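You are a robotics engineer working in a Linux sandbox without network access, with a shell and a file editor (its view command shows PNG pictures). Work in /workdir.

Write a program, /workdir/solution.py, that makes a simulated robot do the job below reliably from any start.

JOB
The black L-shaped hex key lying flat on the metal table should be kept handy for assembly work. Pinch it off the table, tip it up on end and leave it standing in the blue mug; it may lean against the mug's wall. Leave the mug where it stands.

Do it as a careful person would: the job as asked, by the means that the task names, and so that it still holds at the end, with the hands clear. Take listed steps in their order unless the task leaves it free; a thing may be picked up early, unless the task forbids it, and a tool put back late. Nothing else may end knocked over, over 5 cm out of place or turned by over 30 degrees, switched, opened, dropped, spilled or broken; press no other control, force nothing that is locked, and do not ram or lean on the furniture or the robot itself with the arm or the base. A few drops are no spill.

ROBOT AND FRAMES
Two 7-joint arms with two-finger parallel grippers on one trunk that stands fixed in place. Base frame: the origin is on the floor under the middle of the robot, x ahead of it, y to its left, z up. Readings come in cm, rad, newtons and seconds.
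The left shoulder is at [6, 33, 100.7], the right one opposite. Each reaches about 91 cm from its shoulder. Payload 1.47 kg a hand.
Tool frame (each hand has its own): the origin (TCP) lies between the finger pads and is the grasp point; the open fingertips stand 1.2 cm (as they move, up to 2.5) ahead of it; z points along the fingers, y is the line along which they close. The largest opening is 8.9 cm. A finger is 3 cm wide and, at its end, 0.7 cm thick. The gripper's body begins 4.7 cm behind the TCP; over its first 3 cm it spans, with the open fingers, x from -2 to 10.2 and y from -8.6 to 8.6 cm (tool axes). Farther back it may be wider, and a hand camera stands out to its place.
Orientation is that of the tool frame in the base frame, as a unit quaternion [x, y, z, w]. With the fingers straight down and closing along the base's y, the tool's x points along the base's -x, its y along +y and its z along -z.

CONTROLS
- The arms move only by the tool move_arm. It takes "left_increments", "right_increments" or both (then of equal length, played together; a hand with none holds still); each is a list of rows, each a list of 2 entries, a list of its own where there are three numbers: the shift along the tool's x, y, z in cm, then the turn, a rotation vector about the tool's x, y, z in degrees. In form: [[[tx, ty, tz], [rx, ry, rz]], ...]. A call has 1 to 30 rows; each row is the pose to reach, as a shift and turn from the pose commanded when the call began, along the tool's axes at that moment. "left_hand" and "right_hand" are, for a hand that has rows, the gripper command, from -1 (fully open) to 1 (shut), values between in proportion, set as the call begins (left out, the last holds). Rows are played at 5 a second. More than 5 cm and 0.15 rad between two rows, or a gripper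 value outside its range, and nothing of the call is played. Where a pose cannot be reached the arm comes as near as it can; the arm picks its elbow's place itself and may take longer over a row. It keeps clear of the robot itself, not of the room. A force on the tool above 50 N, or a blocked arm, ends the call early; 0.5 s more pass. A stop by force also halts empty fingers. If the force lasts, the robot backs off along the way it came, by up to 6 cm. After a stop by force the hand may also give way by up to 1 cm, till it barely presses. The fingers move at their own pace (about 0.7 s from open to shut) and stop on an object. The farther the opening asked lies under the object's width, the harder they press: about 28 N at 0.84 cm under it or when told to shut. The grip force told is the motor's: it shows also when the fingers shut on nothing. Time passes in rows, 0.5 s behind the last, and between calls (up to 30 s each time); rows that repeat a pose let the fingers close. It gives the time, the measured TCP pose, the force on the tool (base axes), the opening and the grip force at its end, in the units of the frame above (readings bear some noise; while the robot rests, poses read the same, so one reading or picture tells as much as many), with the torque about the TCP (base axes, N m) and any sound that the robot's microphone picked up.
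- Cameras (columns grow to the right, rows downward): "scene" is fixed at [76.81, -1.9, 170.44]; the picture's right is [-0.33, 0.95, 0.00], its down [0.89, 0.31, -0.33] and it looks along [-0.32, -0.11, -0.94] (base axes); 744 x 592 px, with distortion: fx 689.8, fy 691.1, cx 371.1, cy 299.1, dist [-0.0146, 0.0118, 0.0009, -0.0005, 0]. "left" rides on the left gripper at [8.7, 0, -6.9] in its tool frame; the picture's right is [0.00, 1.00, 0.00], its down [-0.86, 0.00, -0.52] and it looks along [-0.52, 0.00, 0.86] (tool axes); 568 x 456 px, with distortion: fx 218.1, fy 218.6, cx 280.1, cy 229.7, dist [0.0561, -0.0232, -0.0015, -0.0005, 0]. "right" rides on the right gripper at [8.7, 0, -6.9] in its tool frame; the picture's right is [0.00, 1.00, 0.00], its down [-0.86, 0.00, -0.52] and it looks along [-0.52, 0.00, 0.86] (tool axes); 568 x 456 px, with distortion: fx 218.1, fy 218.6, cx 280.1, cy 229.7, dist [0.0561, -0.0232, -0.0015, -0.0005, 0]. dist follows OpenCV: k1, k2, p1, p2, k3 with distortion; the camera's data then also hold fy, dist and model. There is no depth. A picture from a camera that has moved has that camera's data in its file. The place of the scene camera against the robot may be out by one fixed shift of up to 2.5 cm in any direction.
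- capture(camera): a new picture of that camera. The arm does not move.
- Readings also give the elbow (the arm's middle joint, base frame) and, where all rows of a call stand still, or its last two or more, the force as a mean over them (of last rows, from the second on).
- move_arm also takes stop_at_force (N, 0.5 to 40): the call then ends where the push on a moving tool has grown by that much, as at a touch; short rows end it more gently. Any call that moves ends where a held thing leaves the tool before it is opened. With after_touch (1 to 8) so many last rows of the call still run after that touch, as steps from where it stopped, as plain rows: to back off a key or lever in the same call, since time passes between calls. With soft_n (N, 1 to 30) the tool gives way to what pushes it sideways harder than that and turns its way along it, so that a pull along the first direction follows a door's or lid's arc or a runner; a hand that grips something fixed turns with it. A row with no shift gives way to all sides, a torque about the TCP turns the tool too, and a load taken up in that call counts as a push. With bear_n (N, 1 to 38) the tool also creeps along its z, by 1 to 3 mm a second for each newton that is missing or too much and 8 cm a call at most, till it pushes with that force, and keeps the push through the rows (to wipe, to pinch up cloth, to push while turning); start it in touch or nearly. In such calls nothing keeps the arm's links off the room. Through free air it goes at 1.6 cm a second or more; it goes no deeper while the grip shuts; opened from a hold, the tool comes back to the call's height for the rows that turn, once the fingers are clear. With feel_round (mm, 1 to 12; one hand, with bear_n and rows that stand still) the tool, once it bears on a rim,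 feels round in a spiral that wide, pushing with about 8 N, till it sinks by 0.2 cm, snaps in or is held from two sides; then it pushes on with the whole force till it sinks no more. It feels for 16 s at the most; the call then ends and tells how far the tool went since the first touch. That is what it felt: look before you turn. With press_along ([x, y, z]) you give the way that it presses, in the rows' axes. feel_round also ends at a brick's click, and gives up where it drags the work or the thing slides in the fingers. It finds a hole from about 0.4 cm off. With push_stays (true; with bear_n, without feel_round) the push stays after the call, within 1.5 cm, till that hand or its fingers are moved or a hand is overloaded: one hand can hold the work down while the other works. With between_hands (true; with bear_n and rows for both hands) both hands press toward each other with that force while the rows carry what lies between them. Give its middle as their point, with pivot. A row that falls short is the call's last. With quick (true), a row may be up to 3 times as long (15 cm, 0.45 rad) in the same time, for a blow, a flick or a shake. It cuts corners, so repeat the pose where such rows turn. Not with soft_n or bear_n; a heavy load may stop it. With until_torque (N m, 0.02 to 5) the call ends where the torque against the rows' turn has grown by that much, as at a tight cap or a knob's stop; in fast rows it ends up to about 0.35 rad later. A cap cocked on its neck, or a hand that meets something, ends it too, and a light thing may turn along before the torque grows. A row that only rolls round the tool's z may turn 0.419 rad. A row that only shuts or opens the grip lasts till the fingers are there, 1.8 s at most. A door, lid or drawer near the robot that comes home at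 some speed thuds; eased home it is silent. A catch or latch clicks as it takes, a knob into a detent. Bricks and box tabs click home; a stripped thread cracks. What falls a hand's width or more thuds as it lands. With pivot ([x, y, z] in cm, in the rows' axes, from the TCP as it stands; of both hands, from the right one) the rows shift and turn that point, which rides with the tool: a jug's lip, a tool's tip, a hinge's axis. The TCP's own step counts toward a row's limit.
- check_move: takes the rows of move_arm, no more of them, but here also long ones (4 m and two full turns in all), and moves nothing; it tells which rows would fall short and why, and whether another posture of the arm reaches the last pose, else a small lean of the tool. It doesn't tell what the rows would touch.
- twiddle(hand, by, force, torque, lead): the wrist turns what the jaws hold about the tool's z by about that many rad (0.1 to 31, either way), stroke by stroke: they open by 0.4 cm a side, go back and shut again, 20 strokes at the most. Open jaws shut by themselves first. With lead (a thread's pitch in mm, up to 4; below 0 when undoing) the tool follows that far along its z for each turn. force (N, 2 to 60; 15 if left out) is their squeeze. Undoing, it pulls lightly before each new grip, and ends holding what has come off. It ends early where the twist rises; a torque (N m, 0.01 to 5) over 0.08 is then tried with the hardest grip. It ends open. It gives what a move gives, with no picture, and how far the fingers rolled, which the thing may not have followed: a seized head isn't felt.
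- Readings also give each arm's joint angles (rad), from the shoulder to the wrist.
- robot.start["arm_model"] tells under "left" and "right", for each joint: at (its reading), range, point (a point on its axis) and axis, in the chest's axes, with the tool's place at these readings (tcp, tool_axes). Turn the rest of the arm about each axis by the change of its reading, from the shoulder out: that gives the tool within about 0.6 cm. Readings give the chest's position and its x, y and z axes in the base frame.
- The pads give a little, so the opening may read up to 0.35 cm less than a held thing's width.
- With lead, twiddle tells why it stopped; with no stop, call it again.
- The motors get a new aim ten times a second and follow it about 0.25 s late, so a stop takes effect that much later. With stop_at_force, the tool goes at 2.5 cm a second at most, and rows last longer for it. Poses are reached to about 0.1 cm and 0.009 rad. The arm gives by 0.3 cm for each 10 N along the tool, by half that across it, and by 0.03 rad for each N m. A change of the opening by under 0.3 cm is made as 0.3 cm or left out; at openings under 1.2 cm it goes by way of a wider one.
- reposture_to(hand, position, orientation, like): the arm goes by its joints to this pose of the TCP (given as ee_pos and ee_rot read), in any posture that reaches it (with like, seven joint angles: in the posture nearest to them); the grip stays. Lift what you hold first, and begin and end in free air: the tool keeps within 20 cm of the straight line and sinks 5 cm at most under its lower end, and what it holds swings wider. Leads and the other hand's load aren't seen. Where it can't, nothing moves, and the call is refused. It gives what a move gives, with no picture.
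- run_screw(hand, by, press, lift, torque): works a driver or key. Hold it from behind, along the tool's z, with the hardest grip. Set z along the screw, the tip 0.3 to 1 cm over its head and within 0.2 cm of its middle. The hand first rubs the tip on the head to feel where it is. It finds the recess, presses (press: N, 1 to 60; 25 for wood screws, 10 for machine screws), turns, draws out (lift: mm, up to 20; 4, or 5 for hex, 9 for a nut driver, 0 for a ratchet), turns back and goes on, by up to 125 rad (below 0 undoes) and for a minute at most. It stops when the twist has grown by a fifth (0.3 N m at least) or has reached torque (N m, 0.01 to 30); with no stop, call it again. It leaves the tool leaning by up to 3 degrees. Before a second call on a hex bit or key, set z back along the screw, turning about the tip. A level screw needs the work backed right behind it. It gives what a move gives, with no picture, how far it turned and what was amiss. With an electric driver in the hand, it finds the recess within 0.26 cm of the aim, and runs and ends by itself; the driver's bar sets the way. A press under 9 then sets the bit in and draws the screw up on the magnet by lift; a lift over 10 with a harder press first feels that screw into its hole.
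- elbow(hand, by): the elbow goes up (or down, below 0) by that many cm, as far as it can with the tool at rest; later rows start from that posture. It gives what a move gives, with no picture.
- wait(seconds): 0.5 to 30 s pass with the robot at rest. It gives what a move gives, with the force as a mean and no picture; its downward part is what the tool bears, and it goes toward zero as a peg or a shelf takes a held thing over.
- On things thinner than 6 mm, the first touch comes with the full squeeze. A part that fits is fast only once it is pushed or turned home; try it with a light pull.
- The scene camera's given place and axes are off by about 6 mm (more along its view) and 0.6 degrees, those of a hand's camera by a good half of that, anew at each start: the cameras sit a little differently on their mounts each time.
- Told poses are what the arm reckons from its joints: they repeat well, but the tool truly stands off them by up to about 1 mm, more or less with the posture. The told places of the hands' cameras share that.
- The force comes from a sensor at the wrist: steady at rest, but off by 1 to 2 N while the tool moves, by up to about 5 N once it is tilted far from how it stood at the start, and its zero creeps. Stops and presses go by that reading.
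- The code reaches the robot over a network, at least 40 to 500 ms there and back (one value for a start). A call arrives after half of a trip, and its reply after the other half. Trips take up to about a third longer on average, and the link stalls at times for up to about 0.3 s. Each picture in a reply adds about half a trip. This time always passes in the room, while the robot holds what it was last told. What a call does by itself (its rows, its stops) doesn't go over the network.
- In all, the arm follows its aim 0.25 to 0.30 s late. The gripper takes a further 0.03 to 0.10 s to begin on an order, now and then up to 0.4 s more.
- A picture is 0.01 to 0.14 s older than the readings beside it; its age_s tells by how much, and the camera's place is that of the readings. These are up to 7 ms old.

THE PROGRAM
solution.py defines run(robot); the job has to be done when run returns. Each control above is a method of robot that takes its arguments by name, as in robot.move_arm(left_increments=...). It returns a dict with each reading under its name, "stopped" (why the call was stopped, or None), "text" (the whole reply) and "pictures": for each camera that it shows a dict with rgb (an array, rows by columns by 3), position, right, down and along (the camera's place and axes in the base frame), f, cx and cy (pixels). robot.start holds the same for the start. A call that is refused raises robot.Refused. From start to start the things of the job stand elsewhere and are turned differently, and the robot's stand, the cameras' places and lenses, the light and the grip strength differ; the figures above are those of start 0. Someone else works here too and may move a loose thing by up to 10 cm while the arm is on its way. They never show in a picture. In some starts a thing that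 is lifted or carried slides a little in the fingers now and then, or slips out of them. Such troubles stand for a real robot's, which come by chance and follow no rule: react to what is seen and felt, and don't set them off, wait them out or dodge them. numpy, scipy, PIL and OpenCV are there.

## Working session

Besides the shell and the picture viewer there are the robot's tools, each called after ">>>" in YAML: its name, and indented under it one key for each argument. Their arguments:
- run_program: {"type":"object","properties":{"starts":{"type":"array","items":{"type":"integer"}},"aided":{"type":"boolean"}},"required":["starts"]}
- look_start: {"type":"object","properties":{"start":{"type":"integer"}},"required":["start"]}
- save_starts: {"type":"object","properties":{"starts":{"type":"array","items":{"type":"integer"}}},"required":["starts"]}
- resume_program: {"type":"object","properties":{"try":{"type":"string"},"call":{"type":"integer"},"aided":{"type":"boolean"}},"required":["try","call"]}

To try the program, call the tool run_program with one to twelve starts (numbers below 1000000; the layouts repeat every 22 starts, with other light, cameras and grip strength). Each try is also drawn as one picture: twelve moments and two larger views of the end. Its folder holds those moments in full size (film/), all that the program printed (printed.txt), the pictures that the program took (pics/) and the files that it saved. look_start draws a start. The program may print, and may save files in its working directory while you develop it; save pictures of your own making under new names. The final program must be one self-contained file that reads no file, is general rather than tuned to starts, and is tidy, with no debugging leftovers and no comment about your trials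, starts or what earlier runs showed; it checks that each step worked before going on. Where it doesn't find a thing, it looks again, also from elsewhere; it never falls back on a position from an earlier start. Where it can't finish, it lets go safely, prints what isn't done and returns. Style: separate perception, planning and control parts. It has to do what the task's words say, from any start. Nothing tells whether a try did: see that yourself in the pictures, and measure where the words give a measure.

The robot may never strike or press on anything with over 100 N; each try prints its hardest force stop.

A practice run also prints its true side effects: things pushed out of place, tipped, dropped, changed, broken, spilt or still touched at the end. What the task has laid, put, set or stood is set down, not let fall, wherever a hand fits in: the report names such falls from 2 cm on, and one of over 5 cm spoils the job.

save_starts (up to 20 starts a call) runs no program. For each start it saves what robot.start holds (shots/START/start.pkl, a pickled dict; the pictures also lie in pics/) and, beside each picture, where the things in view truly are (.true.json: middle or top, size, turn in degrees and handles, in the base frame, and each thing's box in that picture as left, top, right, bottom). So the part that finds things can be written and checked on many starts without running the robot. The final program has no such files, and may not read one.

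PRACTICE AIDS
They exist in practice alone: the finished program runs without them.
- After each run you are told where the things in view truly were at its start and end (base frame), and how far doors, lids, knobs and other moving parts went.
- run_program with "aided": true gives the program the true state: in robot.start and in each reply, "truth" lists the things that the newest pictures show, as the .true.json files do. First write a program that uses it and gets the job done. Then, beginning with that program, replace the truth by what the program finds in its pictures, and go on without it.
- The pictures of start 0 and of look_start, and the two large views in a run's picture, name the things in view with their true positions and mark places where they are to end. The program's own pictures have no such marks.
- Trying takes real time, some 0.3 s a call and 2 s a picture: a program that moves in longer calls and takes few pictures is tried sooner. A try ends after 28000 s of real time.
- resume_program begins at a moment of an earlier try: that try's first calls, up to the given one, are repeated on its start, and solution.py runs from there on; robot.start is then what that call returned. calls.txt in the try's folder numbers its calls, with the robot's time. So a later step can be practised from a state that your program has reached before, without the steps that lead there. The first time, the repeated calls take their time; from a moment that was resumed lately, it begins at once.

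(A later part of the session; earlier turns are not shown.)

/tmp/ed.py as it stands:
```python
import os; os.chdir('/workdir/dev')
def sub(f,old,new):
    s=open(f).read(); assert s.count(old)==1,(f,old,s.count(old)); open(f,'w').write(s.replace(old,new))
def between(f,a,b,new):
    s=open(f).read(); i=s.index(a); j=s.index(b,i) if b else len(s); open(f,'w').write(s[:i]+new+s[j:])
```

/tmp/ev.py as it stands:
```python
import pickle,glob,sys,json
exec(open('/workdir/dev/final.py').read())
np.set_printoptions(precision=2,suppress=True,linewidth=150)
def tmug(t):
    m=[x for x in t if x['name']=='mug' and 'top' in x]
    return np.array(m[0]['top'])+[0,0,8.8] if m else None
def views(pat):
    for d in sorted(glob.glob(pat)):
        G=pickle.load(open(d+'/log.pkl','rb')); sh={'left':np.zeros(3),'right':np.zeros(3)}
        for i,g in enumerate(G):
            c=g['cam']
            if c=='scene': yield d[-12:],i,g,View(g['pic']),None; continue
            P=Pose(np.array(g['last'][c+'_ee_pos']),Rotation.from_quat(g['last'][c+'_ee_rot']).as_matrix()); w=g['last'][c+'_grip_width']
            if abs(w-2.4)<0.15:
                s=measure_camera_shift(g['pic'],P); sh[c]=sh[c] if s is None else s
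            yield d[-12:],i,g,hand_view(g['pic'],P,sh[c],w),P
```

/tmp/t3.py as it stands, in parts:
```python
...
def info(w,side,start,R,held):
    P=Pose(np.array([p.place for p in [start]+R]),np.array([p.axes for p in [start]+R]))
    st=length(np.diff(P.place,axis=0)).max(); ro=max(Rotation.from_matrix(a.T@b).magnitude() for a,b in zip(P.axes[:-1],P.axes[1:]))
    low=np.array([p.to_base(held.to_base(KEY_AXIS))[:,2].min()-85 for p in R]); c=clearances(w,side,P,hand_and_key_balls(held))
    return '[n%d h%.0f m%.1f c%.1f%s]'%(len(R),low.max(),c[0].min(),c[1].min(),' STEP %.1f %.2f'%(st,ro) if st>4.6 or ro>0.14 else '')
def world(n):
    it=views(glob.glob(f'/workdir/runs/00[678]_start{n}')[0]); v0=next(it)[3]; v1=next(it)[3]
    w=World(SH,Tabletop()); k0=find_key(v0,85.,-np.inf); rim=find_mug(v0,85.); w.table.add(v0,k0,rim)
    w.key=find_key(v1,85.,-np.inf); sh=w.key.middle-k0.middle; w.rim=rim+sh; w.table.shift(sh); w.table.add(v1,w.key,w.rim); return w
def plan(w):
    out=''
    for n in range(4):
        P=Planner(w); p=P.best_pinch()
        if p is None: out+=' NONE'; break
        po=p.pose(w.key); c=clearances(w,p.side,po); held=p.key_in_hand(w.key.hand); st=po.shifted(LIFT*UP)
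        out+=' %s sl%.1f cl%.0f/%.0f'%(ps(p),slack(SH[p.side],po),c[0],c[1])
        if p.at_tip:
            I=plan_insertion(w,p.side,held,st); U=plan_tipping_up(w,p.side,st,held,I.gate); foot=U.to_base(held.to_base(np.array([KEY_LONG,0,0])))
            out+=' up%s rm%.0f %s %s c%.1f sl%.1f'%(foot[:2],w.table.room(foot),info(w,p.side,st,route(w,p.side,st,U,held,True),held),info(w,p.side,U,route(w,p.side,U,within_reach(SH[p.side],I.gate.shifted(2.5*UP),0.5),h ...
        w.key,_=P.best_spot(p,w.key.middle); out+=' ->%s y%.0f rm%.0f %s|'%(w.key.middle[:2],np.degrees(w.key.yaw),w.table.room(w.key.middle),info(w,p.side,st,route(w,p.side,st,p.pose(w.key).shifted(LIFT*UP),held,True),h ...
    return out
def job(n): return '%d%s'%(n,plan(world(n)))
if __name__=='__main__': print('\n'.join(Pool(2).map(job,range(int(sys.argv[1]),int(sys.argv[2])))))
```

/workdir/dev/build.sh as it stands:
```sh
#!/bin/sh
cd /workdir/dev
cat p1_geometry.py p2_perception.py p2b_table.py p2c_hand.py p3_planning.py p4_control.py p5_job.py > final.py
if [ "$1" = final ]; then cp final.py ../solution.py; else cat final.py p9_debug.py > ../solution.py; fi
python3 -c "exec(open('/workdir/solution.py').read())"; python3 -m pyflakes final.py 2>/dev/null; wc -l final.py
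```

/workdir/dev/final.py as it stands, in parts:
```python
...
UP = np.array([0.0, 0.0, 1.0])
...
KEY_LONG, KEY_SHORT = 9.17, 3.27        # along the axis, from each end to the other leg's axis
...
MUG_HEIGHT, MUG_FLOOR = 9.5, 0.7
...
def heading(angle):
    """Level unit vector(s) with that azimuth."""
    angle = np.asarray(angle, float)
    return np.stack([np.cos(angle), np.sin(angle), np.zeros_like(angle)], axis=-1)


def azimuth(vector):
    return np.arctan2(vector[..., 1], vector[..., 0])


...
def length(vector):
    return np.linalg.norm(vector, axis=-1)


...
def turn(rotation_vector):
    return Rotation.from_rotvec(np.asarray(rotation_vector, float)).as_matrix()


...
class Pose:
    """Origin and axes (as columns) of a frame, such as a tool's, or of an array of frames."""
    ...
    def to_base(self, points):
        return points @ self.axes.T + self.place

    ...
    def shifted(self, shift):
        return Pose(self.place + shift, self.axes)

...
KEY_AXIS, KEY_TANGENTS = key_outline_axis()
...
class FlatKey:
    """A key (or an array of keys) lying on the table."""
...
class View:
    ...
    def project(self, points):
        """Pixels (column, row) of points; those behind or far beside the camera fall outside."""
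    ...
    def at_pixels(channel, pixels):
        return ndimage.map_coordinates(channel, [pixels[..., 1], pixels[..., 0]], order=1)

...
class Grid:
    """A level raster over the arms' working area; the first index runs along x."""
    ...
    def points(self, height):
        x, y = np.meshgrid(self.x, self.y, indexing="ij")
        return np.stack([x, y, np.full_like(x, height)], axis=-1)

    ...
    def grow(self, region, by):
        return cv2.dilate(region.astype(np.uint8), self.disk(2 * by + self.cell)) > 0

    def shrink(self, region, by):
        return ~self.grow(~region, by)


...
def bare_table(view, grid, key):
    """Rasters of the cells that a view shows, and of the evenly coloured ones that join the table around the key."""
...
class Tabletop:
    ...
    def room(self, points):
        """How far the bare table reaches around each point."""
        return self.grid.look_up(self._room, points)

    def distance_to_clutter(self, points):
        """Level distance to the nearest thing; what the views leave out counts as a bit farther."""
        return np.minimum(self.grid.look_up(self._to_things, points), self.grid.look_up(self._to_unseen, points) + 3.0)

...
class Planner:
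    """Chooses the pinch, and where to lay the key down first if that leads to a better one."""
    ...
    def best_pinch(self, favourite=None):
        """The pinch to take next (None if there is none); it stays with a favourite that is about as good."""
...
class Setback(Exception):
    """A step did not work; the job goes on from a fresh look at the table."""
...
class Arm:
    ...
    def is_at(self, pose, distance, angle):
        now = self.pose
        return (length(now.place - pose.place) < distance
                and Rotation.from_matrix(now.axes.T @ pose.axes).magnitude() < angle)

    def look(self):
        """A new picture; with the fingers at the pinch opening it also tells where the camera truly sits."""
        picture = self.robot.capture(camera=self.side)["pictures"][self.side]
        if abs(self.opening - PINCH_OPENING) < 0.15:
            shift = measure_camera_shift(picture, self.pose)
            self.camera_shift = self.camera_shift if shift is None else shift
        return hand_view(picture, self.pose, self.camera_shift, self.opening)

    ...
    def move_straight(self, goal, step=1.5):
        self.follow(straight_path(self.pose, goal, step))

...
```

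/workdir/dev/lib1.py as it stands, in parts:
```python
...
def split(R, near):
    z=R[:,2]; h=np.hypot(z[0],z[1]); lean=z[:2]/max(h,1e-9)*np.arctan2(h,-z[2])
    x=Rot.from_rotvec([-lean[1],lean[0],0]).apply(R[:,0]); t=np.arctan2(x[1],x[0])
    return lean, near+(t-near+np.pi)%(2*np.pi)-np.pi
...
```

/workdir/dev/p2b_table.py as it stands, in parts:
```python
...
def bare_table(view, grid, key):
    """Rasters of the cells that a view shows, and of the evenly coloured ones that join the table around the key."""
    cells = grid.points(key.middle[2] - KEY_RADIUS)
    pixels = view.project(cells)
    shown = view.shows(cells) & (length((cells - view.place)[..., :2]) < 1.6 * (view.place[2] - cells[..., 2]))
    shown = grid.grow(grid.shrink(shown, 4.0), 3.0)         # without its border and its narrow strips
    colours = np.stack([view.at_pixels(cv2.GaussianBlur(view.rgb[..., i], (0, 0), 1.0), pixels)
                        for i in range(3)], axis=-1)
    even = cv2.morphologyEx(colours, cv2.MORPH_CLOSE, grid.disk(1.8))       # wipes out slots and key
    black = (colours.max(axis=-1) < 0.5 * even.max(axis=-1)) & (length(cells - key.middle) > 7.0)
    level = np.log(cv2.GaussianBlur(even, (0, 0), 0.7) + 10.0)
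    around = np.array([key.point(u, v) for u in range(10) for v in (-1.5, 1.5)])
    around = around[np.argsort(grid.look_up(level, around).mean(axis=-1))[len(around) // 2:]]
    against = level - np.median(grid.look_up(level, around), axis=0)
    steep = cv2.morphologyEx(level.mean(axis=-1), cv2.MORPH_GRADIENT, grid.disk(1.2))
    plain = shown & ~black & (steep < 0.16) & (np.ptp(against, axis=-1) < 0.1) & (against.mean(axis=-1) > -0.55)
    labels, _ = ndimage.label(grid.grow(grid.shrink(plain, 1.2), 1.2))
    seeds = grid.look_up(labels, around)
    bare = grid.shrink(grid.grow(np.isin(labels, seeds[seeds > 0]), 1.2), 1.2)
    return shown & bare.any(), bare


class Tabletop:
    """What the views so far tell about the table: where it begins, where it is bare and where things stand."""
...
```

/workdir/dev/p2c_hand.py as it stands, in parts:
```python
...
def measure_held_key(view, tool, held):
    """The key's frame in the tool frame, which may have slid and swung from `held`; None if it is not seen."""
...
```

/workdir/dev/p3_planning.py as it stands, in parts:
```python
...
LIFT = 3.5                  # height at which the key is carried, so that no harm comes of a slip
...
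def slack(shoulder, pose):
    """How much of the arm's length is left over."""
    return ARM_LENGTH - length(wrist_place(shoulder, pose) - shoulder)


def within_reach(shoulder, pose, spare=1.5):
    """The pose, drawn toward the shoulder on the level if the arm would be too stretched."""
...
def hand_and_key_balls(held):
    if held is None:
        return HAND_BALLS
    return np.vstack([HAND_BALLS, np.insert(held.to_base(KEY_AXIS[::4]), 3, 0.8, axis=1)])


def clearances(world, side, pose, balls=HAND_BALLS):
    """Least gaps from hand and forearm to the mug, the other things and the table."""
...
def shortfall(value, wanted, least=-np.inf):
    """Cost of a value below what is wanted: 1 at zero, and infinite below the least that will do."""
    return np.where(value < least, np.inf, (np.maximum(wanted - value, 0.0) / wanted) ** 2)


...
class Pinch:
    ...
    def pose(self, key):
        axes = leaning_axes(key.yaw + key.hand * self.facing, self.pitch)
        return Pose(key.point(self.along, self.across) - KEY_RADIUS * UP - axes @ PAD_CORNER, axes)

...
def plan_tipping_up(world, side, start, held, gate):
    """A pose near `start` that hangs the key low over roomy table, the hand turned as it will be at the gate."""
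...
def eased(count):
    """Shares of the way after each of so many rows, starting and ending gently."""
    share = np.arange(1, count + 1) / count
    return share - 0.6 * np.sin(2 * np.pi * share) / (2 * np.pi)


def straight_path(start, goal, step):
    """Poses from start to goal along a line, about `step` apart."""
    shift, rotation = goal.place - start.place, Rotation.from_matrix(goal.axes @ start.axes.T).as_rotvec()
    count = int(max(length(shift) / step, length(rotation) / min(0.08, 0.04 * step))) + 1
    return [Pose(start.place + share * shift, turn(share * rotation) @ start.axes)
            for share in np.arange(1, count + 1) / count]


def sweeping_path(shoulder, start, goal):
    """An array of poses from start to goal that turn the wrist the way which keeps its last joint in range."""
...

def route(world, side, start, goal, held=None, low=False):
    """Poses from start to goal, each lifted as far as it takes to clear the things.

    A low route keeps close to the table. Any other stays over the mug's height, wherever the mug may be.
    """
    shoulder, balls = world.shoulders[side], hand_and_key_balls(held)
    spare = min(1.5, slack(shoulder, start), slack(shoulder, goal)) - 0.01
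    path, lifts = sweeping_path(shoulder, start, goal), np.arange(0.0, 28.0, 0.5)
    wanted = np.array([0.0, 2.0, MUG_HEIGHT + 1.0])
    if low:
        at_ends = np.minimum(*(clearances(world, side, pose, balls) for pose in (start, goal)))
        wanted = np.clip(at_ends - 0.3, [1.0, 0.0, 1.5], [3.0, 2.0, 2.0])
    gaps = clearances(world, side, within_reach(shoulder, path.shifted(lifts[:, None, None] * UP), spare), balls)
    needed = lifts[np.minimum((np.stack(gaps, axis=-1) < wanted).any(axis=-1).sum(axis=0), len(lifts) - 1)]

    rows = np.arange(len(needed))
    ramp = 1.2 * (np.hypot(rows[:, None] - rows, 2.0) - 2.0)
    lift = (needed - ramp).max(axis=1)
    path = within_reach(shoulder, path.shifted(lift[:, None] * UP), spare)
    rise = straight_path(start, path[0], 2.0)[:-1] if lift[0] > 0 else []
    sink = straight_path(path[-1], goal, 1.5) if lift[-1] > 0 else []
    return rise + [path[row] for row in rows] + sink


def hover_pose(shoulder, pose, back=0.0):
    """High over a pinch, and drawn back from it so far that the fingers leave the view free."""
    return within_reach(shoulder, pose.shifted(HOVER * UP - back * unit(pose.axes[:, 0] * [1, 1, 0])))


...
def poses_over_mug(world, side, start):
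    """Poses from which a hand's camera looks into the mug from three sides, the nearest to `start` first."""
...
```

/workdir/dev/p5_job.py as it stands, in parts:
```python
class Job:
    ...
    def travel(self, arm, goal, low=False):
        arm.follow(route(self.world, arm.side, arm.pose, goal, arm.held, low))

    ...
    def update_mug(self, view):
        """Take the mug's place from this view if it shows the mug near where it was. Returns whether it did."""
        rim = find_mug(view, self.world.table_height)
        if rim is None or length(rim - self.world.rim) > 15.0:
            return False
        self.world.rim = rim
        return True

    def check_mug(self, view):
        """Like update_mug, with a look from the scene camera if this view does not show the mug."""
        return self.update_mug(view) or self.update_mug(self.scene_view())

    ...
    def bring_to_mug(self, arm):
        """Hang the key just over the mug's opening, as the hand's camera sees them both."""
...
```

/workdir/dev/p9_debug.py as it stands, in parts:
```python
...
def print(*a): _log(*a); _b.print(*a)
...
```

View /tmp/a.png

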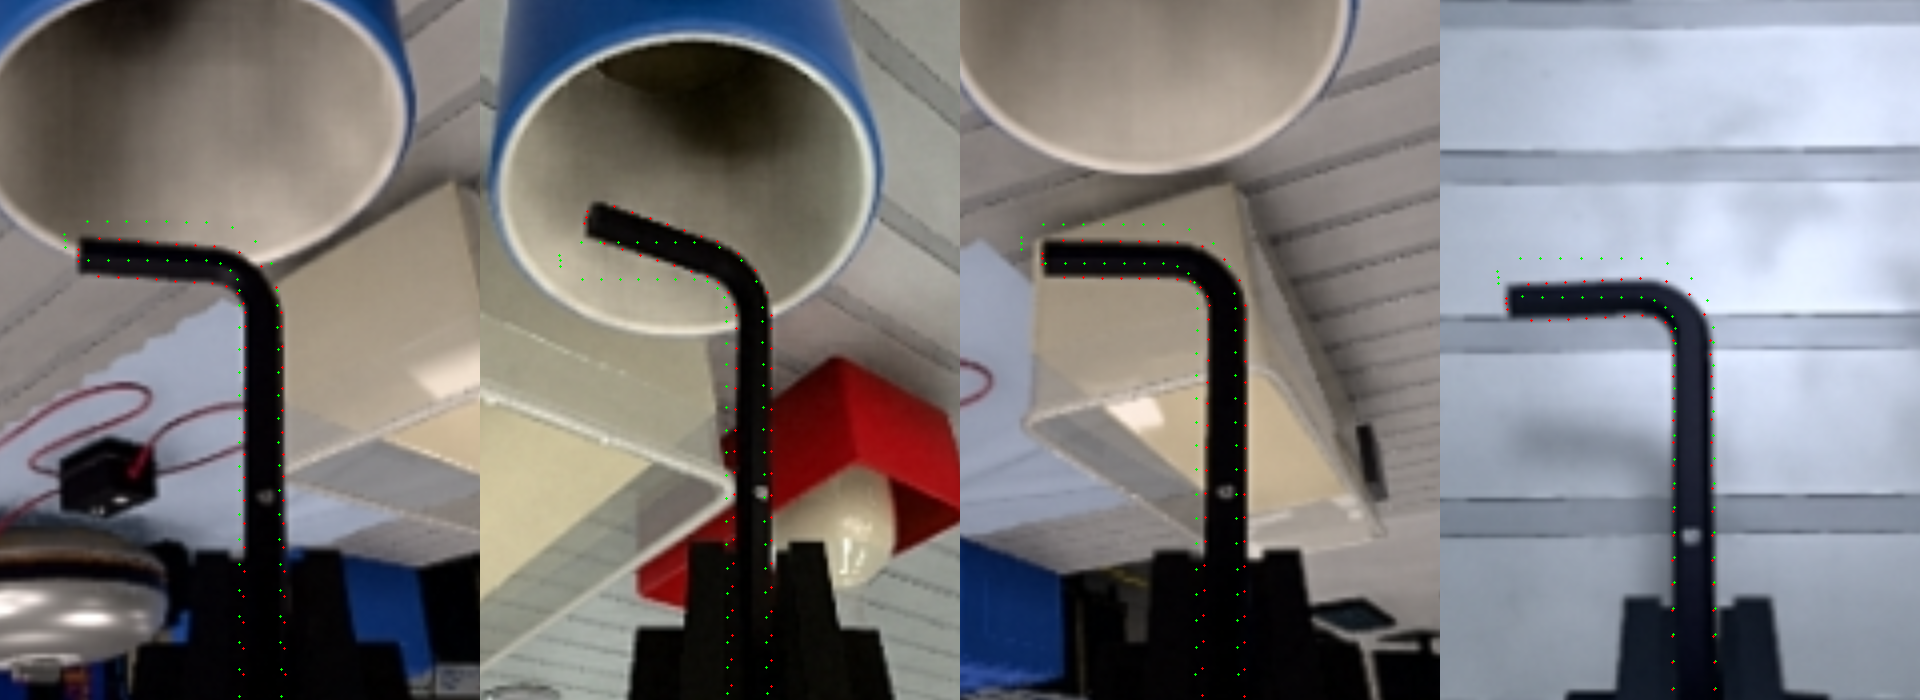

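```bash
cd /workdir; cat > /tmp/e2.py <<'EOF'
exec(open('/tmp/ed.py').read())
between('p3_planning.py','def plan_tipping_up','# ---- the order of steps','''def plan_tipping_up(world, side, start, held, gate):
    """A pose that hangs the key low over roomy table beside the mug, the hand turned as it will be at the gate."""
    shoulder = world.shoulders[side]
    feet = Grid(2.0).points(world.table_height + LIFT).reshape(-1, 3)
    axes = turn(np.outer(azimuth(feet - shoulder) - azimuth(world.rim - shoulder), UP)) @ gate.axes
    poses = Pose(feet - axes @ held.to_base(np.array([KEY_LONG, 0.0, 0.0])), axes)
    to_mug, to_clutter, _ = clearances(world, side, poses, hand_and_key_balls(held))
    cost = (10 * shortfall(world.table.room(feet), 11.0) + 10 * shortfall(to_mug, 8.0, 3.0)
            + 6 * shortfall(to_clutter, 5.0) + 8 * shortfall(slack(shoulder, poses), 5.0, 1.5)
            + 0.1 * length(poses.place - gate.place) + 0.04 * length(poses.place - start.place))
    return poses[cost.argmin()]


''')
between('p5_job.py','    def bring_to_mug','    def stand_in_mug','''    def bring_to_mug(self, arm):
        """Hang the key just over the mug's opening, as the hand's camera sees them both."""
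        for _ in range(4):
            self.travel(arm, within_reach(arm.shoulder, self.insertion(arm).gate.shifted(2.5 * UP), 0.5))
            view = arm.look()
            arm.held = measure_held_key(view, arm.pose, arm.held) or arm.held
            if self.update_mug(view):
                insertion = self.insertion(arm)
                if arm.is_at(insertion.gate, 6.0, 0.35):
                    arm.move_straight(insertion.gate, 0.8)
                    return insertion
            else:
                self.travel(arm, poses_over_mug(self.world, arm.side, arm.pose)[0])
                if not self.check_mug(arm.look()):
                    raise Setback("the mug is no longer where it was seen")
        raise Setback("the key could not be lined up with the mug")

''')
EOF
python3 /tmp/e2.py; dev/build.sh; sed -i "s#out+=' up%s rm%.0f %s %s c%.1f sl%.1f'%(foot\[:2\],#out+=' up%s d%.0f rm%.0f %s %s c%.1f sl%.1f'%(foot[:2],length((foot-w.rim)[:2]),#" /tmp/t3.py; time python3 /tmp/t3.py 0 22
```

```text
1311 final.py
0 r(1.6,f0,p45) sl8.2 cl19/8 up[67. -1.] d28 rm11 [n30 h4 m7.5 c4.5] [n18 h14 m2.6 c10.2] c0.9 sl17.2
1 l(6.3,f180,p25) sl9.6 cl20/4 ->[70. 28.] y75 rm9 [n50 h4 m16.5 c3.4]| l(1.1,f0,p35) sl8.4 cl13/8 up[73. 11.] d16 rm11 [n29 h4 m8.4 c7.5] [n14 h15 m3.6 c8.4] c5.3 sl2.9
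2 r(2.1,f0,p40) sl21.4 cl1/9 up[67. -9.] d18 rm11 [n30 h4 m1.5 c8.3] [n14 h15 m3.6 c8.1] c2.1 sl11.1
3 r(1.6,f0,p45) sl13.9 cl9/8 up[ 67. -33.] d17 rm11 [n25 h4 m7.9 c7.5] [n14 h15 m3.6 c10.5] c0.8 sl11.5
4 l(6.3,f180,p25) sl8.5 cl10/8 ->[70. 18.] y75 rm5 [n24 h4 m9.7 c2.0]| r(1.6,f0,p45) sl5.7 cl12/4 up[77. -3.] d18 rm10 [n28 h4 m7.6 c4.2] [n14 h15 m3.6 c8.8] c1.0 sl8.6
5 l(6.3,f180,p35) sl20.1 cl39/17 ->[68. 15.] y75 rm12 [n44 h4 m40.7 c9.2]| r(1.6,f0,p45) sl9.1 cl23/9 up[ 67. -25.] d19 rm11 [n26 h4 m8.5 c6.6] [n14 h15 m3.6 c11.8] c1.0 sl20.0
6 l(1.6,f0,p45) sl20.6 cl20/11 up[67.  5.] d20 rm11 [n35 h4 m8.3 c10.9] [n14 h15 m3.6 c13.0] c1.1 sl4.0
7 r(1.6,f0,p45) sl30.4 cl19/16 up[ 67. -25.] d17 rm12 [n31 h4 m7.8 c11.1] [n14 h15 m3.6 c8.6] c1.2 sl10.3
8 l(9.2,f-90,p40) sl11.5 cl12/3 ->[72. 28.] y30 rm11 [n10 h4 m5.8 c4.1]| l(1.6,f0,p45) sl20.7 cl4/11 up[73. 27.] d17 rm10 [n30 h4 m3.6 c7.8] [n14 h15 m3.6 c8.2] c1.0 sl3.1
9 l(6.3,f180,p35) sl24.5 cl19/8 ->[65. 22.] y60 rm7 [n47 h4 m19.5 c2.2]| l(1.6,f0,p45) sl15.9 cl14/3 up[67.  1.] d18 rm11 [n26 h4 m8.3 c2.5] [n14 h15 m3.6 c5.9] c0.9 sl3.4
10 l(6.3,f180,p35) sl23.8 cl38/2 ->[65.  2.] y75 rm9 [n20 h9 m12.6 c0.8]| r(1.6,f0,p45) sl16.3 cl4/14 up[67. -3.] d18 rm11 [n29 h4 m5.3 c14.1] [n14 h15 m3.6 c7.3] c1.0 sl8.2
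11 l(5.3,f0,p35) sl9.8 cl41/4 ->[78. 10.] y30 rm12 [n9 h4 m23.0 c3.4]| r(1.6,f0,p45) sl8.0 cl22/13 up[81. -7.] d19 rm12 [n34 h4 m8.6 c7.5] [n14 h15 m3.6 c8.1] c1.7 sl4.4
12 l(1.1,f0,p35) sl2.4 cl8/4 up[75. -1.] d19 rm11 [n35 h4 m2.7 c4.2] [n14 h15 m3.6 c9.5] c5.0 sl3.1
13 l(5.3,f0,p45) sl3.6 cl50/7 ->[78.  8.] y0 rm12 [n27 h4 m47.0 c4.4]| r(1.6,f0,p45) sl6.6 cl40/11 up[ 73. -25.] d28 rm12 [n35 h16 m8.5 c2.1] [n18 h14 m2.6 c9.1] c1.1 sl12.7
14 r(1.6,f0,p45) sl2.6 cl25/5 up[ 79. -21.] d18 rm12 [n31 h4 m7.8 c2.5] [n14 h15 m3.6 c10.0] c1.2 sl8.0
15 l(9.2,f90,p30) sl11.6 cl13/4 ->[75. 32.] y-45 rm9 [n36 h5 m14.4 c1.3]| l(1.6,f0,p45) sl16.0 cl35/2 up[77. 29.] d38 rm10 [n36 h4 m24.3 c3.5] [n22 h17 m3.4 c2.1] c2.5 sl4.4
16 r(9.2,f90,p40) sl5.0 cl8/6 ->[72.  0.] y-30 rm10 [n35 h4 m7.5 c4.6]| r(1.6,f0,p45) sl7.3 cl22/8 up[71. -1.] d29 rm10 [n32 h4 m11.9 c5.8] [n18 h14 m2.6 c5.9] c1.0 sl6.8
17 l(9.2,f-90,p30) sl6.6 cl26/12 ->[78. 15.] y45 rm12 [n32 h4 m26.8 c6.0]| r(1.6,f0,p45) sl4.9 cl18/10 up[77. -7.] d17 rm11 [n31 h4 m6.9 c8.1] [n14 h15 m3.6 c11.6] c1.2 sl5.4
18 l(6.3,f180,p25) sl21.5 cl6/10 ->[65. 30.] y-60 rm10 [n47 h4 m4.6 c4.0]| l(1.6,f0,p45) sl21.5 cl13/4 up[65. 33.] d23 rm10 [n30 h4 m7.3 c6.1] [n16 h14 m3.2 c9.1] c0.9 sl12.3
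19 l(1.6,f0,p45) sl11.9 cl8/10 up[71. 33.] d28 rm9 [n28 h4 m3.7 c9.2] [n18 h14 m2.6 c9.2] c0.8 sl6.0
20 r(5.3,f0,p25) sl13.7 cl4/13 ->[ 72. -12.] y30 rm12 [n13 h4 m4.6 c7.0]| r(1.6,f0,p45) sl21.3 cl4/13 up[ 73. -13.] d18 rm13 [n32 h4 m4.2 c9.7] [n14 h15 m3.6 c10.5] c1.2 sl8.3
21 r(1.6,f0,p45) sl20.2 cl10/15 up[71. -5.] d17 rm10 [n32 h4 m7.6 c9.9] [n14 h15 m3.6 c8.1] c1.2 sl4.2
real	0m32.526s
user	0m59.110s
sys	0m2.919s
```

```bash
cd /workdir; cat > /tmp/t12.py <<'EOF'
import sys
src=open('/tmp/t3.py').read().split("if __name__")[0]; exec(src)
def draw(n):
    w=world(n); v0=next(views(glob.glob(f'/workdir/runs/00[678]_start{n}')[0]))[3]
    g=w.table.grid; cells=g.points(85.); px=v0.project(cells)
    im=np.stack([v0.at_pixels(v0.rgb[...,i],px) for i in (2,1,0)],-1)
    th=w.table._to_things==0; un=w.table._to_unseen==0
    im[th]=0.6*im[th]+0.4*np.array([0,0,255]); im[un&~th]=0.6*im[un&~th]+0.4*np.array([255,0,255])
    im[(w.table._room>0)&(w.table._room<0.8)]=(0,255,0)
    im=cv2.resize(im.astype(np.uint8),None,fx=2,fy=2); cv2.putText(im,str(n),(5,25),0,0.9,(0,255,255),2)
    return im
L=Pool(2).map(draw,[int(a) for a in sys.argv[1:]])
cv2.imwrite('/tmp/a.png',np.vstack([np.hstack(L[i:i+2]) for i in range(0,len(L),2)]))
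EOF
python3 /tmp/t12.py 0 13 15 16 19 10
```

```text
(no output)
```

View /tmp/a.png

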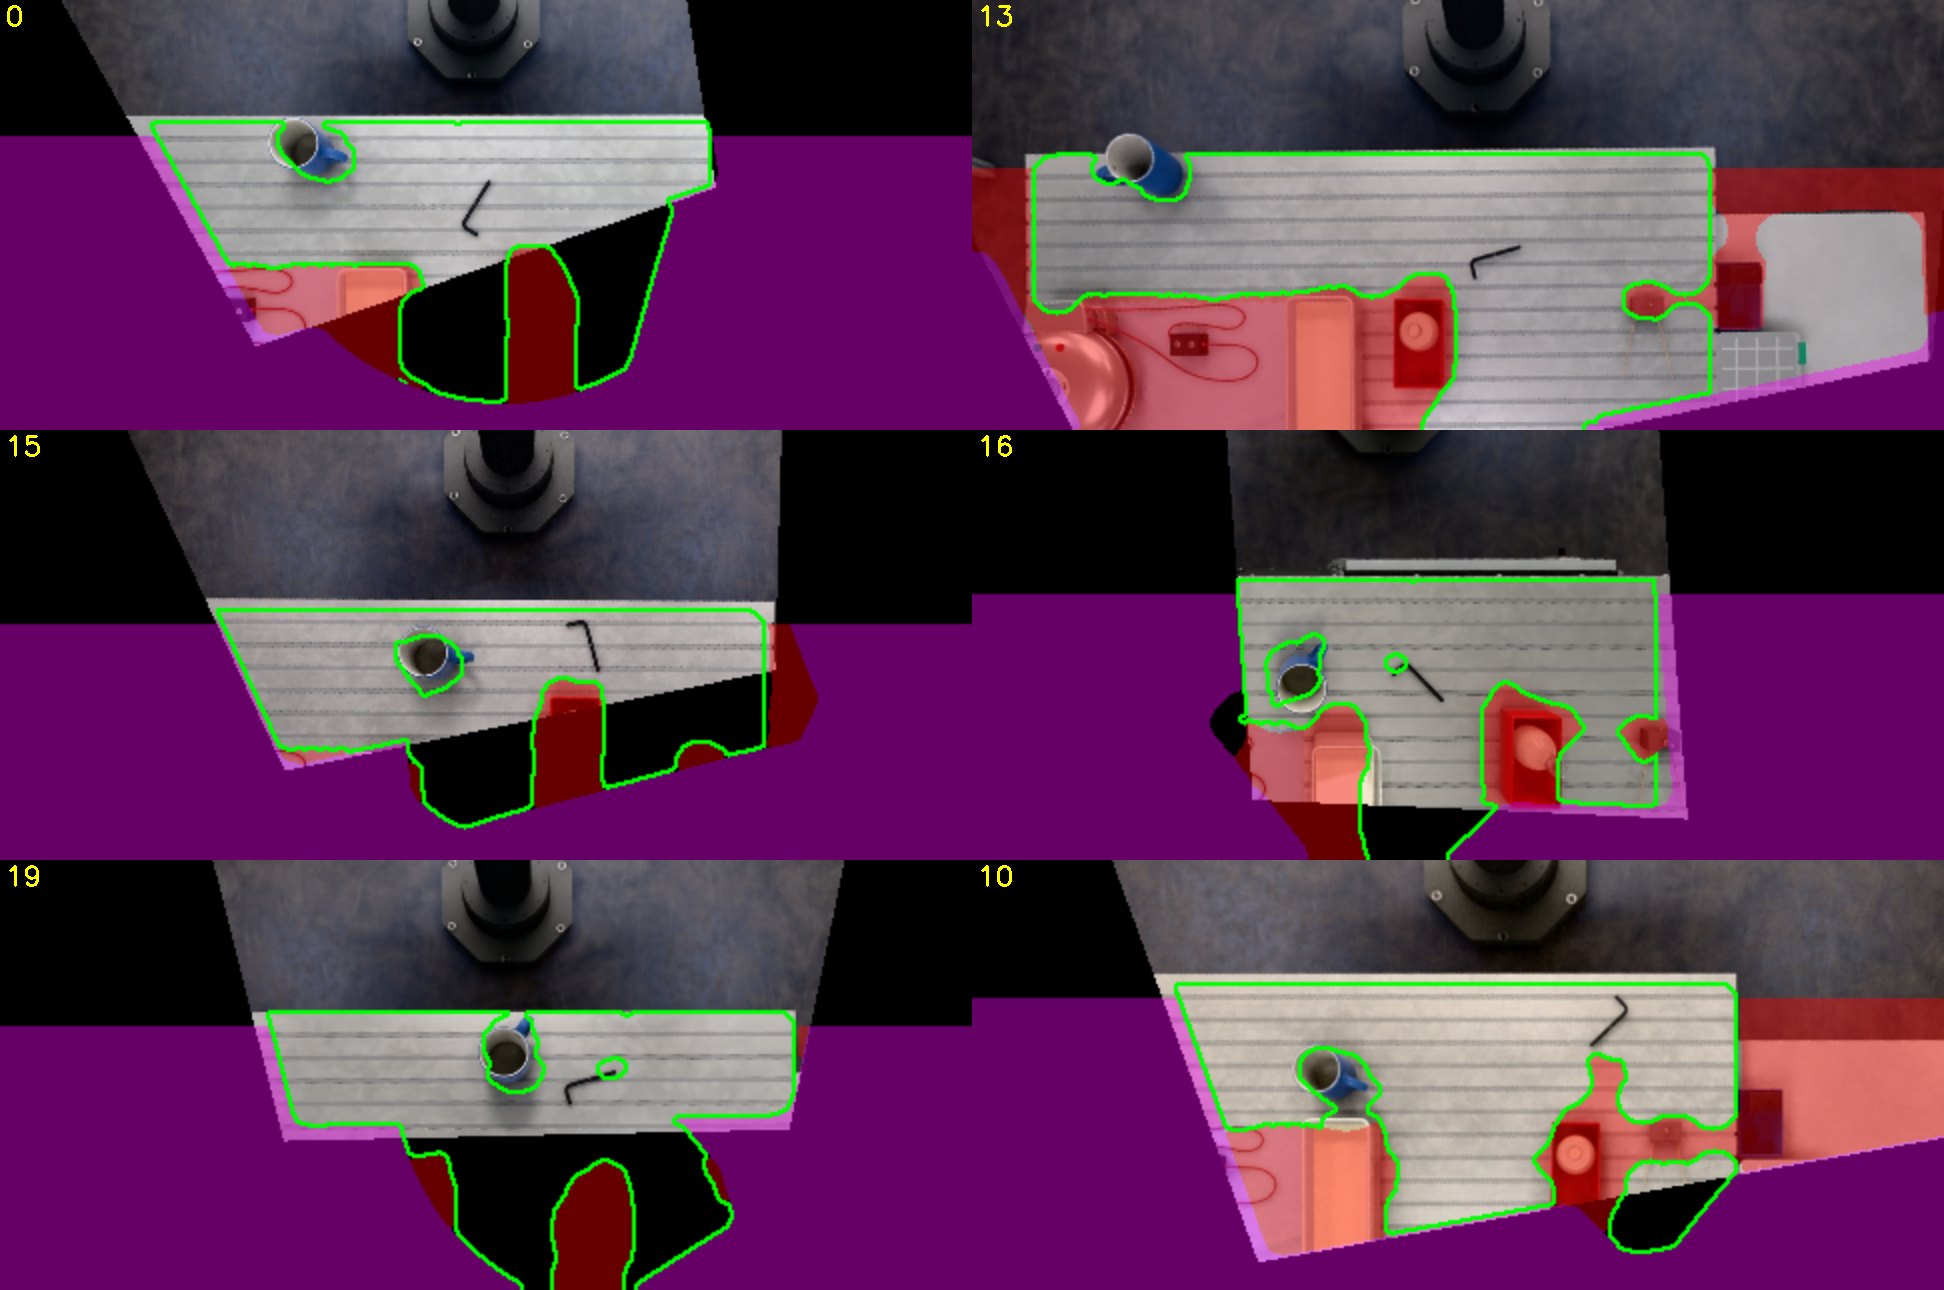

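```bash
cd /workdir; cat > /tmp/t13.py <<'EOF'
import sys
src=open('/tmp/t3.py').read().split("if __name__")[0]; exec(src)
def draw(n):
    w=world(n); it=views(glob.glob(f'/workdir/runs/00[678]_start{n}')[0]); next(it); v0=next(it)[3]
    g=w.table.grid; cells=g.points(85.); px=v0.project(cells)
    im=np.stack([v0.at_pixels(v0.rgb[...,i],px) for i in (2,1,0)],-1)
    shown,bare=bare_table(v0,g,w.key)
    th=shown&~bare
    im[th]=0.75*im[th]+0.25*np.array([0,0,255]); im[~shown]*=0.5
    im[(w.table._room>0)&(w.table._room<0.5)]=(0,255,0)
    im=cv2.resize(im.astype(np.uint8)[20:,160:400],None,fx=2.6,fy=2.6); cv2.putText(im,str(n),(5,25),0,0.9,(0,255,255),2)
    return im
L=Pool(2).map(draw,[int(a) for a in sys.argv[1:]])
cv2.imwrite('/tmp/a.png',np.hstack(L))
EOF
python3 /tmp/t13.py 16 19 10
```

```text
(no output)
```

View /tmp/a.png

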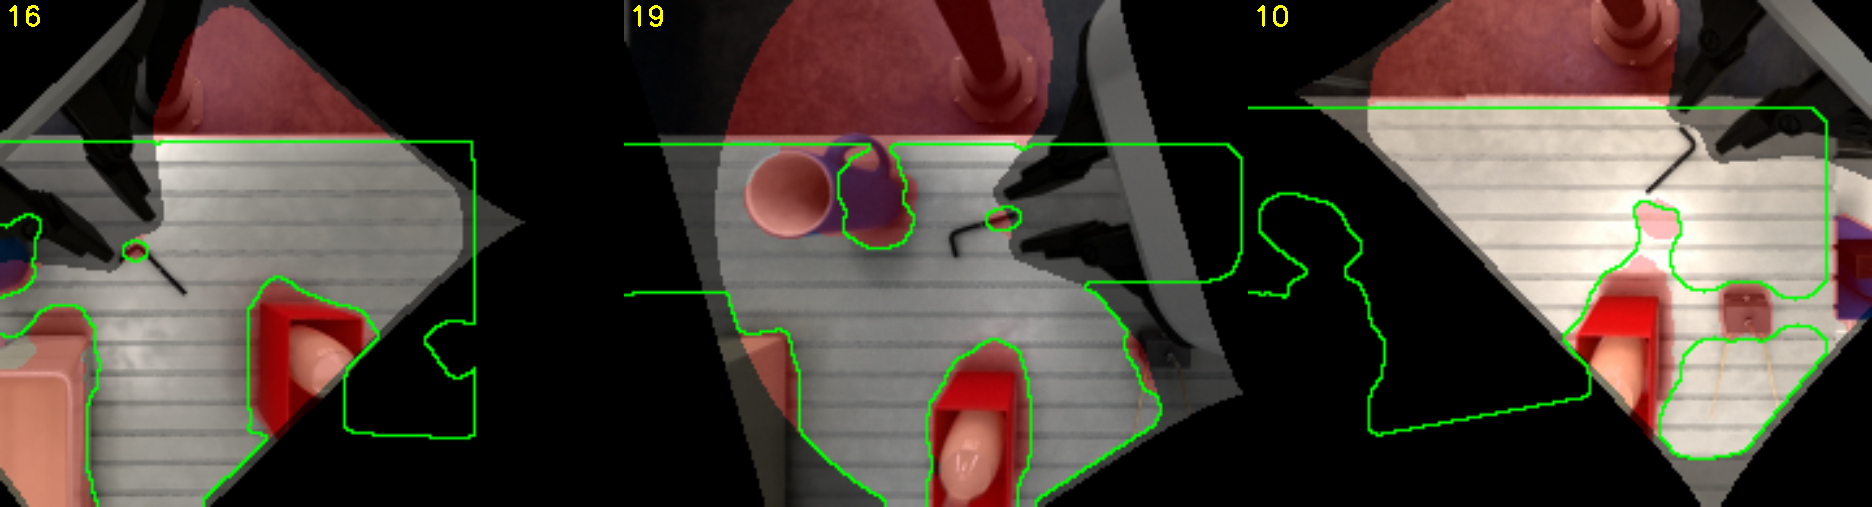

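```bash
cd /workdir; cat > /tmp/e3.py <<'EOF'
exec(open('/tmp/ed.py').read())
sub('p2b_table.py','''    bare = grid.shrink(grid.grow(np.isin(labels, seeds[seeds > 0]), 1.2), 1.2)
    return shown & bare.any(), bare
''','''    bare = grid.shrink(grid.grow(np.isin(labels, seeds[seeds > 0]), 1.2), 1.2)
    glare = grid.grow(even.max(axis=-1) > 248, 1.0) & ~bare
    under_key = length(cells[:, :, None] - key.pose().to_base(KEY_AXIS[::5])).min(axis=-1) < 2.0
    return shown & ~glare & bare.any(), bare | under_key
''')
between('p3_planning.py','def route(','def hover_pose','''def clearing_lift(world, side, path, balls, wanted, spare):
    """How far to lift each pose of a path, in gentle ramps, for it to keep the clearances wanted."""
    lifts, rows = np.arange(0.0, 28.0, 0.5), np.arange(len(path.place))
    lifted = within_reach(world.shoulders[side], path.shifted(lifts[:, None, None] * UP), spare)
    too_close = (np.stack(clearances(world, side, lifted, balls), axis=-1) < wanted).any(axis=-1)
    ramp = 1.2 * (np.hypot(rows[:, None] - rows, 2.0) - 2.0)
    return (lifts[np.minimum(too_close.sum(axis=0), len(lifts) - 1)] - ramp).max(axis=1)


def bent_paths(path):
    """The path itself and others that bulge from it to all sides."""
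    count = len(path.place)
    bulge = count * np.sin(np.pi * eased(count))[:, None]
    return [path] + [path.shifted(size * bulge * side) for size in (0.12, 0.26)
                     for side in heading(np.radians([0, 90, 180, 270]))]


def route(world, side, start, goal, held=None, low=False):
    """Poses from start to goal, each lifted as far as it takes to clear the things.

    A low route keeps the key close over roomy table, and goes round things rather than over them.
    Any other stays over the mug's height, wherever the mug may be.
    """
    shoulder, balls = world.shoulders[side], hand_and_key_balls(held)
    spare = min(1.5, slack(shoulder, start), slack(shoulder, goal)) - 0.01
    direct, wanted = sweeping_path(shoulder, start, goal), np.array([0.0, 2.0, MUG_HEIGHT + 1.0])
    if low:
        at_ends = np.minimum(*(clearances(world, side, pose, balls) for pose in (start, goal)))
        wanted = np.clip(at_ends - 0.3, [1.0, 0.0, 1.5], [3.0, 2.0, 2.0])

    def lifted(path):
        lift = clearing_lift(world, side, path, balls, wanted, spare)
        return within_reach(shoulder, path.shifted(lift[:, None] * UP), spare), lift

    def risk(path, lift):
        key = path.place + path.axes @ held.to_base(KEY_AXIS).mean(axis=0)
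        return np.mean(lift / 6.0 + 3 * shortfall(world.table.room(key), 12.0) + 0.02 * length(path.place - direct.place))

    path, lift = min(map(lifted, bent_paths(direct)), key=lambda way: risk(*way)) if low else lifted(direct)
    rise = straight_path(start, path[0], 2.0)[:-1] if lift[0] > 0 else []
    sink = straight_path(path[-1], goal, 1.5) if lift[-1] > 0 else []
    return rise + [path[row] for row in range(len(lift))] + sink


''')
sub('p5_job.py','self.insertion(arm).gate.shifted(2.5 * UP), 0.5))','self.insertion(arm).gate.shifted(UP), 0.5))')
EOF
python3 /tmp/e3.py; dev/build.sh; sed -i "s/I.gate.shifted(2.5\*UP)/I.gate.shifted(UP)/" /tmp/t3.py
python3 - <<'EOF'
s=open('/tmp/t3.py').read()
s=s.replace("return '[n%d h%.0f m%.1f c%.1f%s]'%(len(R),low.max(),","return '[n%d r%.0f h%.0f m%.1f c%.1f%s]'%(len(R),w.table.room(P.place+P.axes@held.to_base(KEY_AXIS).mean(axis=0)).mean(),low.max(),")
open('/tmp/t3.py','w').write(s)
EOF
time python3 /tmp/t3.py 0 22
```

```text
1333 final.py
0 r(1.6,f0,p45) sl8.2 cl19/8 up[67. -1.] d28 rm11 [n30 r11 h4 m7.3 c4.5] [n18 r8 h13 m1.5 c10.2] c0.9 sl17.2
1 l(6.3,f180,p25) sl9.6 cl20/4 ->[70. 28.] y75 rm9 [n50 r10 h6 m15.5 c2.0]| l(1.1,f0,p35) sl8.4 cl13/8 up[73. 11.] d16 rm11 [n29 r10 h4 m8.4 c7.5] [n14 r6 h14 m2.1 c7.6] c5.3 sl2.9
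2 r(2.1,f0,p40) sl21.4 cl1/9 up[67. -9.] d18 rm11 [n30 r12 h4 m1.5 c8.3] [n14 r6 h14 m2.1 c7.8] c2.1 sl11.1
3 r(1.6,f0,p45) sl13.9 cl9/8 up[ 67. -33.] d17 rm11 [n25 r12 h4 m7.9 c7.5] [n14 r6 h14 m2.1 c10.4] c0.8 sl11.5
4 r(9.2,f-90,p40) sl13.6 cl4/12 ->[72.  5.] y75 rm7 [n28 r8 h4 m5.3 c3.2]| r(2.1,f0,p40) sl7.1 cl4/7 up[75. -3.] d18 rm10 [n27 r10 h4 m4.9 c4.6] [n14 r6 h14 m2.1 c9.2] c1.9 sl8.2
5 l(6.3,f180,p35) sl20.1 cl39/17 ->[68. 15.] y75 rm12 [n44 r12 h4 m40.7 c5.1]| r(1.6,f0,p45) sl9.1 cl23/9 up[ 67. -25.] d19 rm11 [n26 r11 h4 m8.5 c6.6] [n15 r6 h14 m2.1 c11.8] c1.0 sl20.0
6 l(1.6,f0,p45) sl20.6 cl20/11 up[67.  5.] d20 rm11 [n35 r14 h4 m8.3 c10.9] [n15 r7 h14 m2.1 c13.0] c1.1 sl4.0
7 r(1.6,f0,p45) sl30.4 cl19/16 up[ 67. -25.] d17 rm12 [n31 r11 h4 m7.8 c7.7] [n14 r5 h14 m2.1 c8.5] c1.2 sl10.3
8 l(9.2,f-90,p40) sl11.5 cl12/3 ->[72. 28.] y30 rm11 [n10 r9 h4 m5.8 c4.1]| l(1.6,f0,p45) sl20.7 cl4/11 up[73. 27.] d17 rm10 [n30 r11 h4 m3.6 c7.6] [n14 r6 h14 m2.1 c8.2] c1.0 sl3.1
9 l(6.3,f180,p35) sl24.5 cl19/8 ->[65. 22.] y60 rm7 [n47 r6 h4 m19.5 c2.2]| l(1.6,f0,p45) sl15.9 cl14/3 up[67.  1.] d18 rm11 [n26 r8 h4 m8.3 c3.4] [n14 r6 h14 m2.1 c5.9] c0.9 sl3.4
10 l(6.3,f180,p35) sl23.8 cl38/8 ->[68. 22.] y75 rm11 [n20 r10 h4 m30.8 c4.3]| r(1.6,f0,p45) sl5.3 cl16/9 up[67. -3.] d18 rm11 [n29 r11 h4 m8.0 c8.8] [n14 r6 h14 m2.1 c7.0] c1.1 sl8.2
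11 l(5.3,f0,p35) sl9.8 cl41/4 ->[78. 10.] y30 rm12 [n9 r10 h4 m23.0 c3.8]| r(1.6,f0,p45) sl8.0 cl22/13 up[81. -7.] d19 rm12 [n34 r13 h4 m8.6 c7.5] [n15 r5 h14 m2.1 c8.0] c1.7 sl4.4
12 l(1.1,f0,p35) sl2.4 cl8/4 up[75. -1.] d19 rm11 [n35 r11 h4 m3.0 c4.2] [n15 r7 h14 m2.1 c9.5] c5.0 sl3.1
13 l(5.3,f0,p45) sl3.6 cl50/7 ->[78.  8.] y0 rm12 [n27 r12 h4 m47.0 c4.5]| r(1.6,f0,p45) sl6.6 cl40/11 up[ 73. -25.] d28 rm12 [n35 r11 h4 m8.5 c3.8] [n18 r8 h13 m1.5 c9.1] c1.1 sl12.7
14 r(1.6,f0,p45) sl2.6 cl25/5 up[ 79. -21.] d18 rm12 [n31 r10 h4 m7.8 c3.9] [n14 r7 h14 m2.1 c10.0] c1.2 sl8.0
15 l(9.2,f90,p30) sl11.6 cl13/4 ->[75. 32.] y-45 rm9 [n36 r8 h5 m14.4 c1.3]| l(1.6,f0,p45) sl16.0 cl35/2 up[77. 29.] d38 rm10 [n36 r11 h4 m24.3 c2.7] [n22 r5 h17 m2.1 c2.0] c2.5 sl4.4
16 r(9.2,f90,p40) sl5.0 cl8/6 ->[72. -5.] y-45 rm12 [n31 r13 h4 m6.7 c5.9]| r(1.6,f0,p45) sl5.2 cl18/8 up[ 71. -11.] d19 rm10 [n31 r13 h4 m7.4 c8.0] [n15 r7 h14 m2.1 c6.7] c0.9 sl6.8
17 l(9.2,f-90,p30) sl6.6 cl26/12 ->[78. 15.] y45 rm12 [n32 r11 h4 m26.8 c6.0]| r(1.6,f0,p45) sl4.9 cl18/10 up[77. -7.] d17 rm11 [n31 r11 h4 m6.9 c8.1] [n14 r6 h14 m2.1 c11.6] c1.2 sl5.4
18 l(6.3,f180,p25) sl21.5 cl6/10 ->[65. 30.] y-60 rm10 [n47 r10 h5 m4.6 c2.1]| l(1.6,f0,p45) sl21.5 cl13/4 up[65. 33.] d23 rm10 [n30 r11 h4 m7.3 c6.1] [n15 r7 h13 m2.1 c9.1] c0.9 sl12.3
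19 l(1.6,f0,p45) sl11.9 cl8/10 up[71. 27.] d22 rm10 [n28 r10 h4 m3.7 c9.6] [n15 r7 h13 m2.1 c11.4] c0.8 sl6.0
20 r(5.3,f0,p25) sl13.7 cl4/11 ->[ 72. -12.] y30 rm12 [n13 r11 h4 m4.3 c6.6]| r(1.6,f0,p45) sl21.3 cl4/13 up[ 73. -13.] d18 rm13 [n32 r13 h4 m4.2 c9.7] [n14 r7 h14 m2.1 c4.9] c1.2 sl8.3
21 r(1.6,f0,p45) sl20.2 cl10/15 up[71. -5.] d17 rm10 [n32 r10 h4 m7.6 c8.3] [n14 r6 h14 m2.1 c7.8] c1.2 sl4.2
real	0m42.231s
user	1m16.671s
sys	0m3.164s
```

```bash
cd /workdir; cat > /tmp/t14.py <<'EOF'
import sys
src=open('/tmp/t3.py').read().split("if __name__")[0]; exec(src)
def job(n):
    w=world(n); rng=np.random.default_rng(n); P=Planner(w); res=[]
    while len(res)<120:
        k=FlatKey(np.append((w.rim+rng.uniform(4,14)*heading(rng.uniform(0,7)))[:2],85.32),rng.uniform(-np.pi,np.pi),w.key.hand)
        ax=k.pose().to_base(KEY_AXIS); d=length((ax-w.rim)[:,:2]).min()
        if d<4.3 or ax[:,0].mean()<w.table.front+1 or w.table.distance_to_clutter(ax).min()<0.5: continue
        w.key=k; res.append((d,P.best_pinch() is None))
    R=np.array(res); return '%d mug%s front%.0f none: '%(n,w.rim[:2],w.table.front)+' '.join('%.2f'%R[(R[:,0]>=a)&(R[:,0]<b),1].mean() for a,b in ((4,5),(5,6.5),(6.5,8),(8,20)))
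print('\n'.join(Pool(2).map(job,[0,1,4,8,11,13,15,20])))
EOF
time python3 /tmp/t14.py
```

```text
0 mug[ 62. -28.] front56 none: 0.58 0.70 0.67 0.23
1 mug[87.  2.] front61 none: 0.79 0.63 0.71 0.55
4 mug[ 73. -21.] front65 none: 0.94 0.92 0.62 0.42
8 mug[77. 11.] front61 none: 0.57 0.66 0.52 0.35
11 mug[ 84. -26.] front66 none: 0.67 0.70 0.40 0.11
13 mug[ 64. -52.] front61 none: 0.80 0.58 0.75 0.28
15 mug[75. -9.] front66 none: 0.72 0.69 0.48 0.56
20 mug[ 74. -31.] front61 none: 0.80 0.69 0.36 0.33
real	0m20.084s
user	0m35.902s
sys	0m1.337s
```

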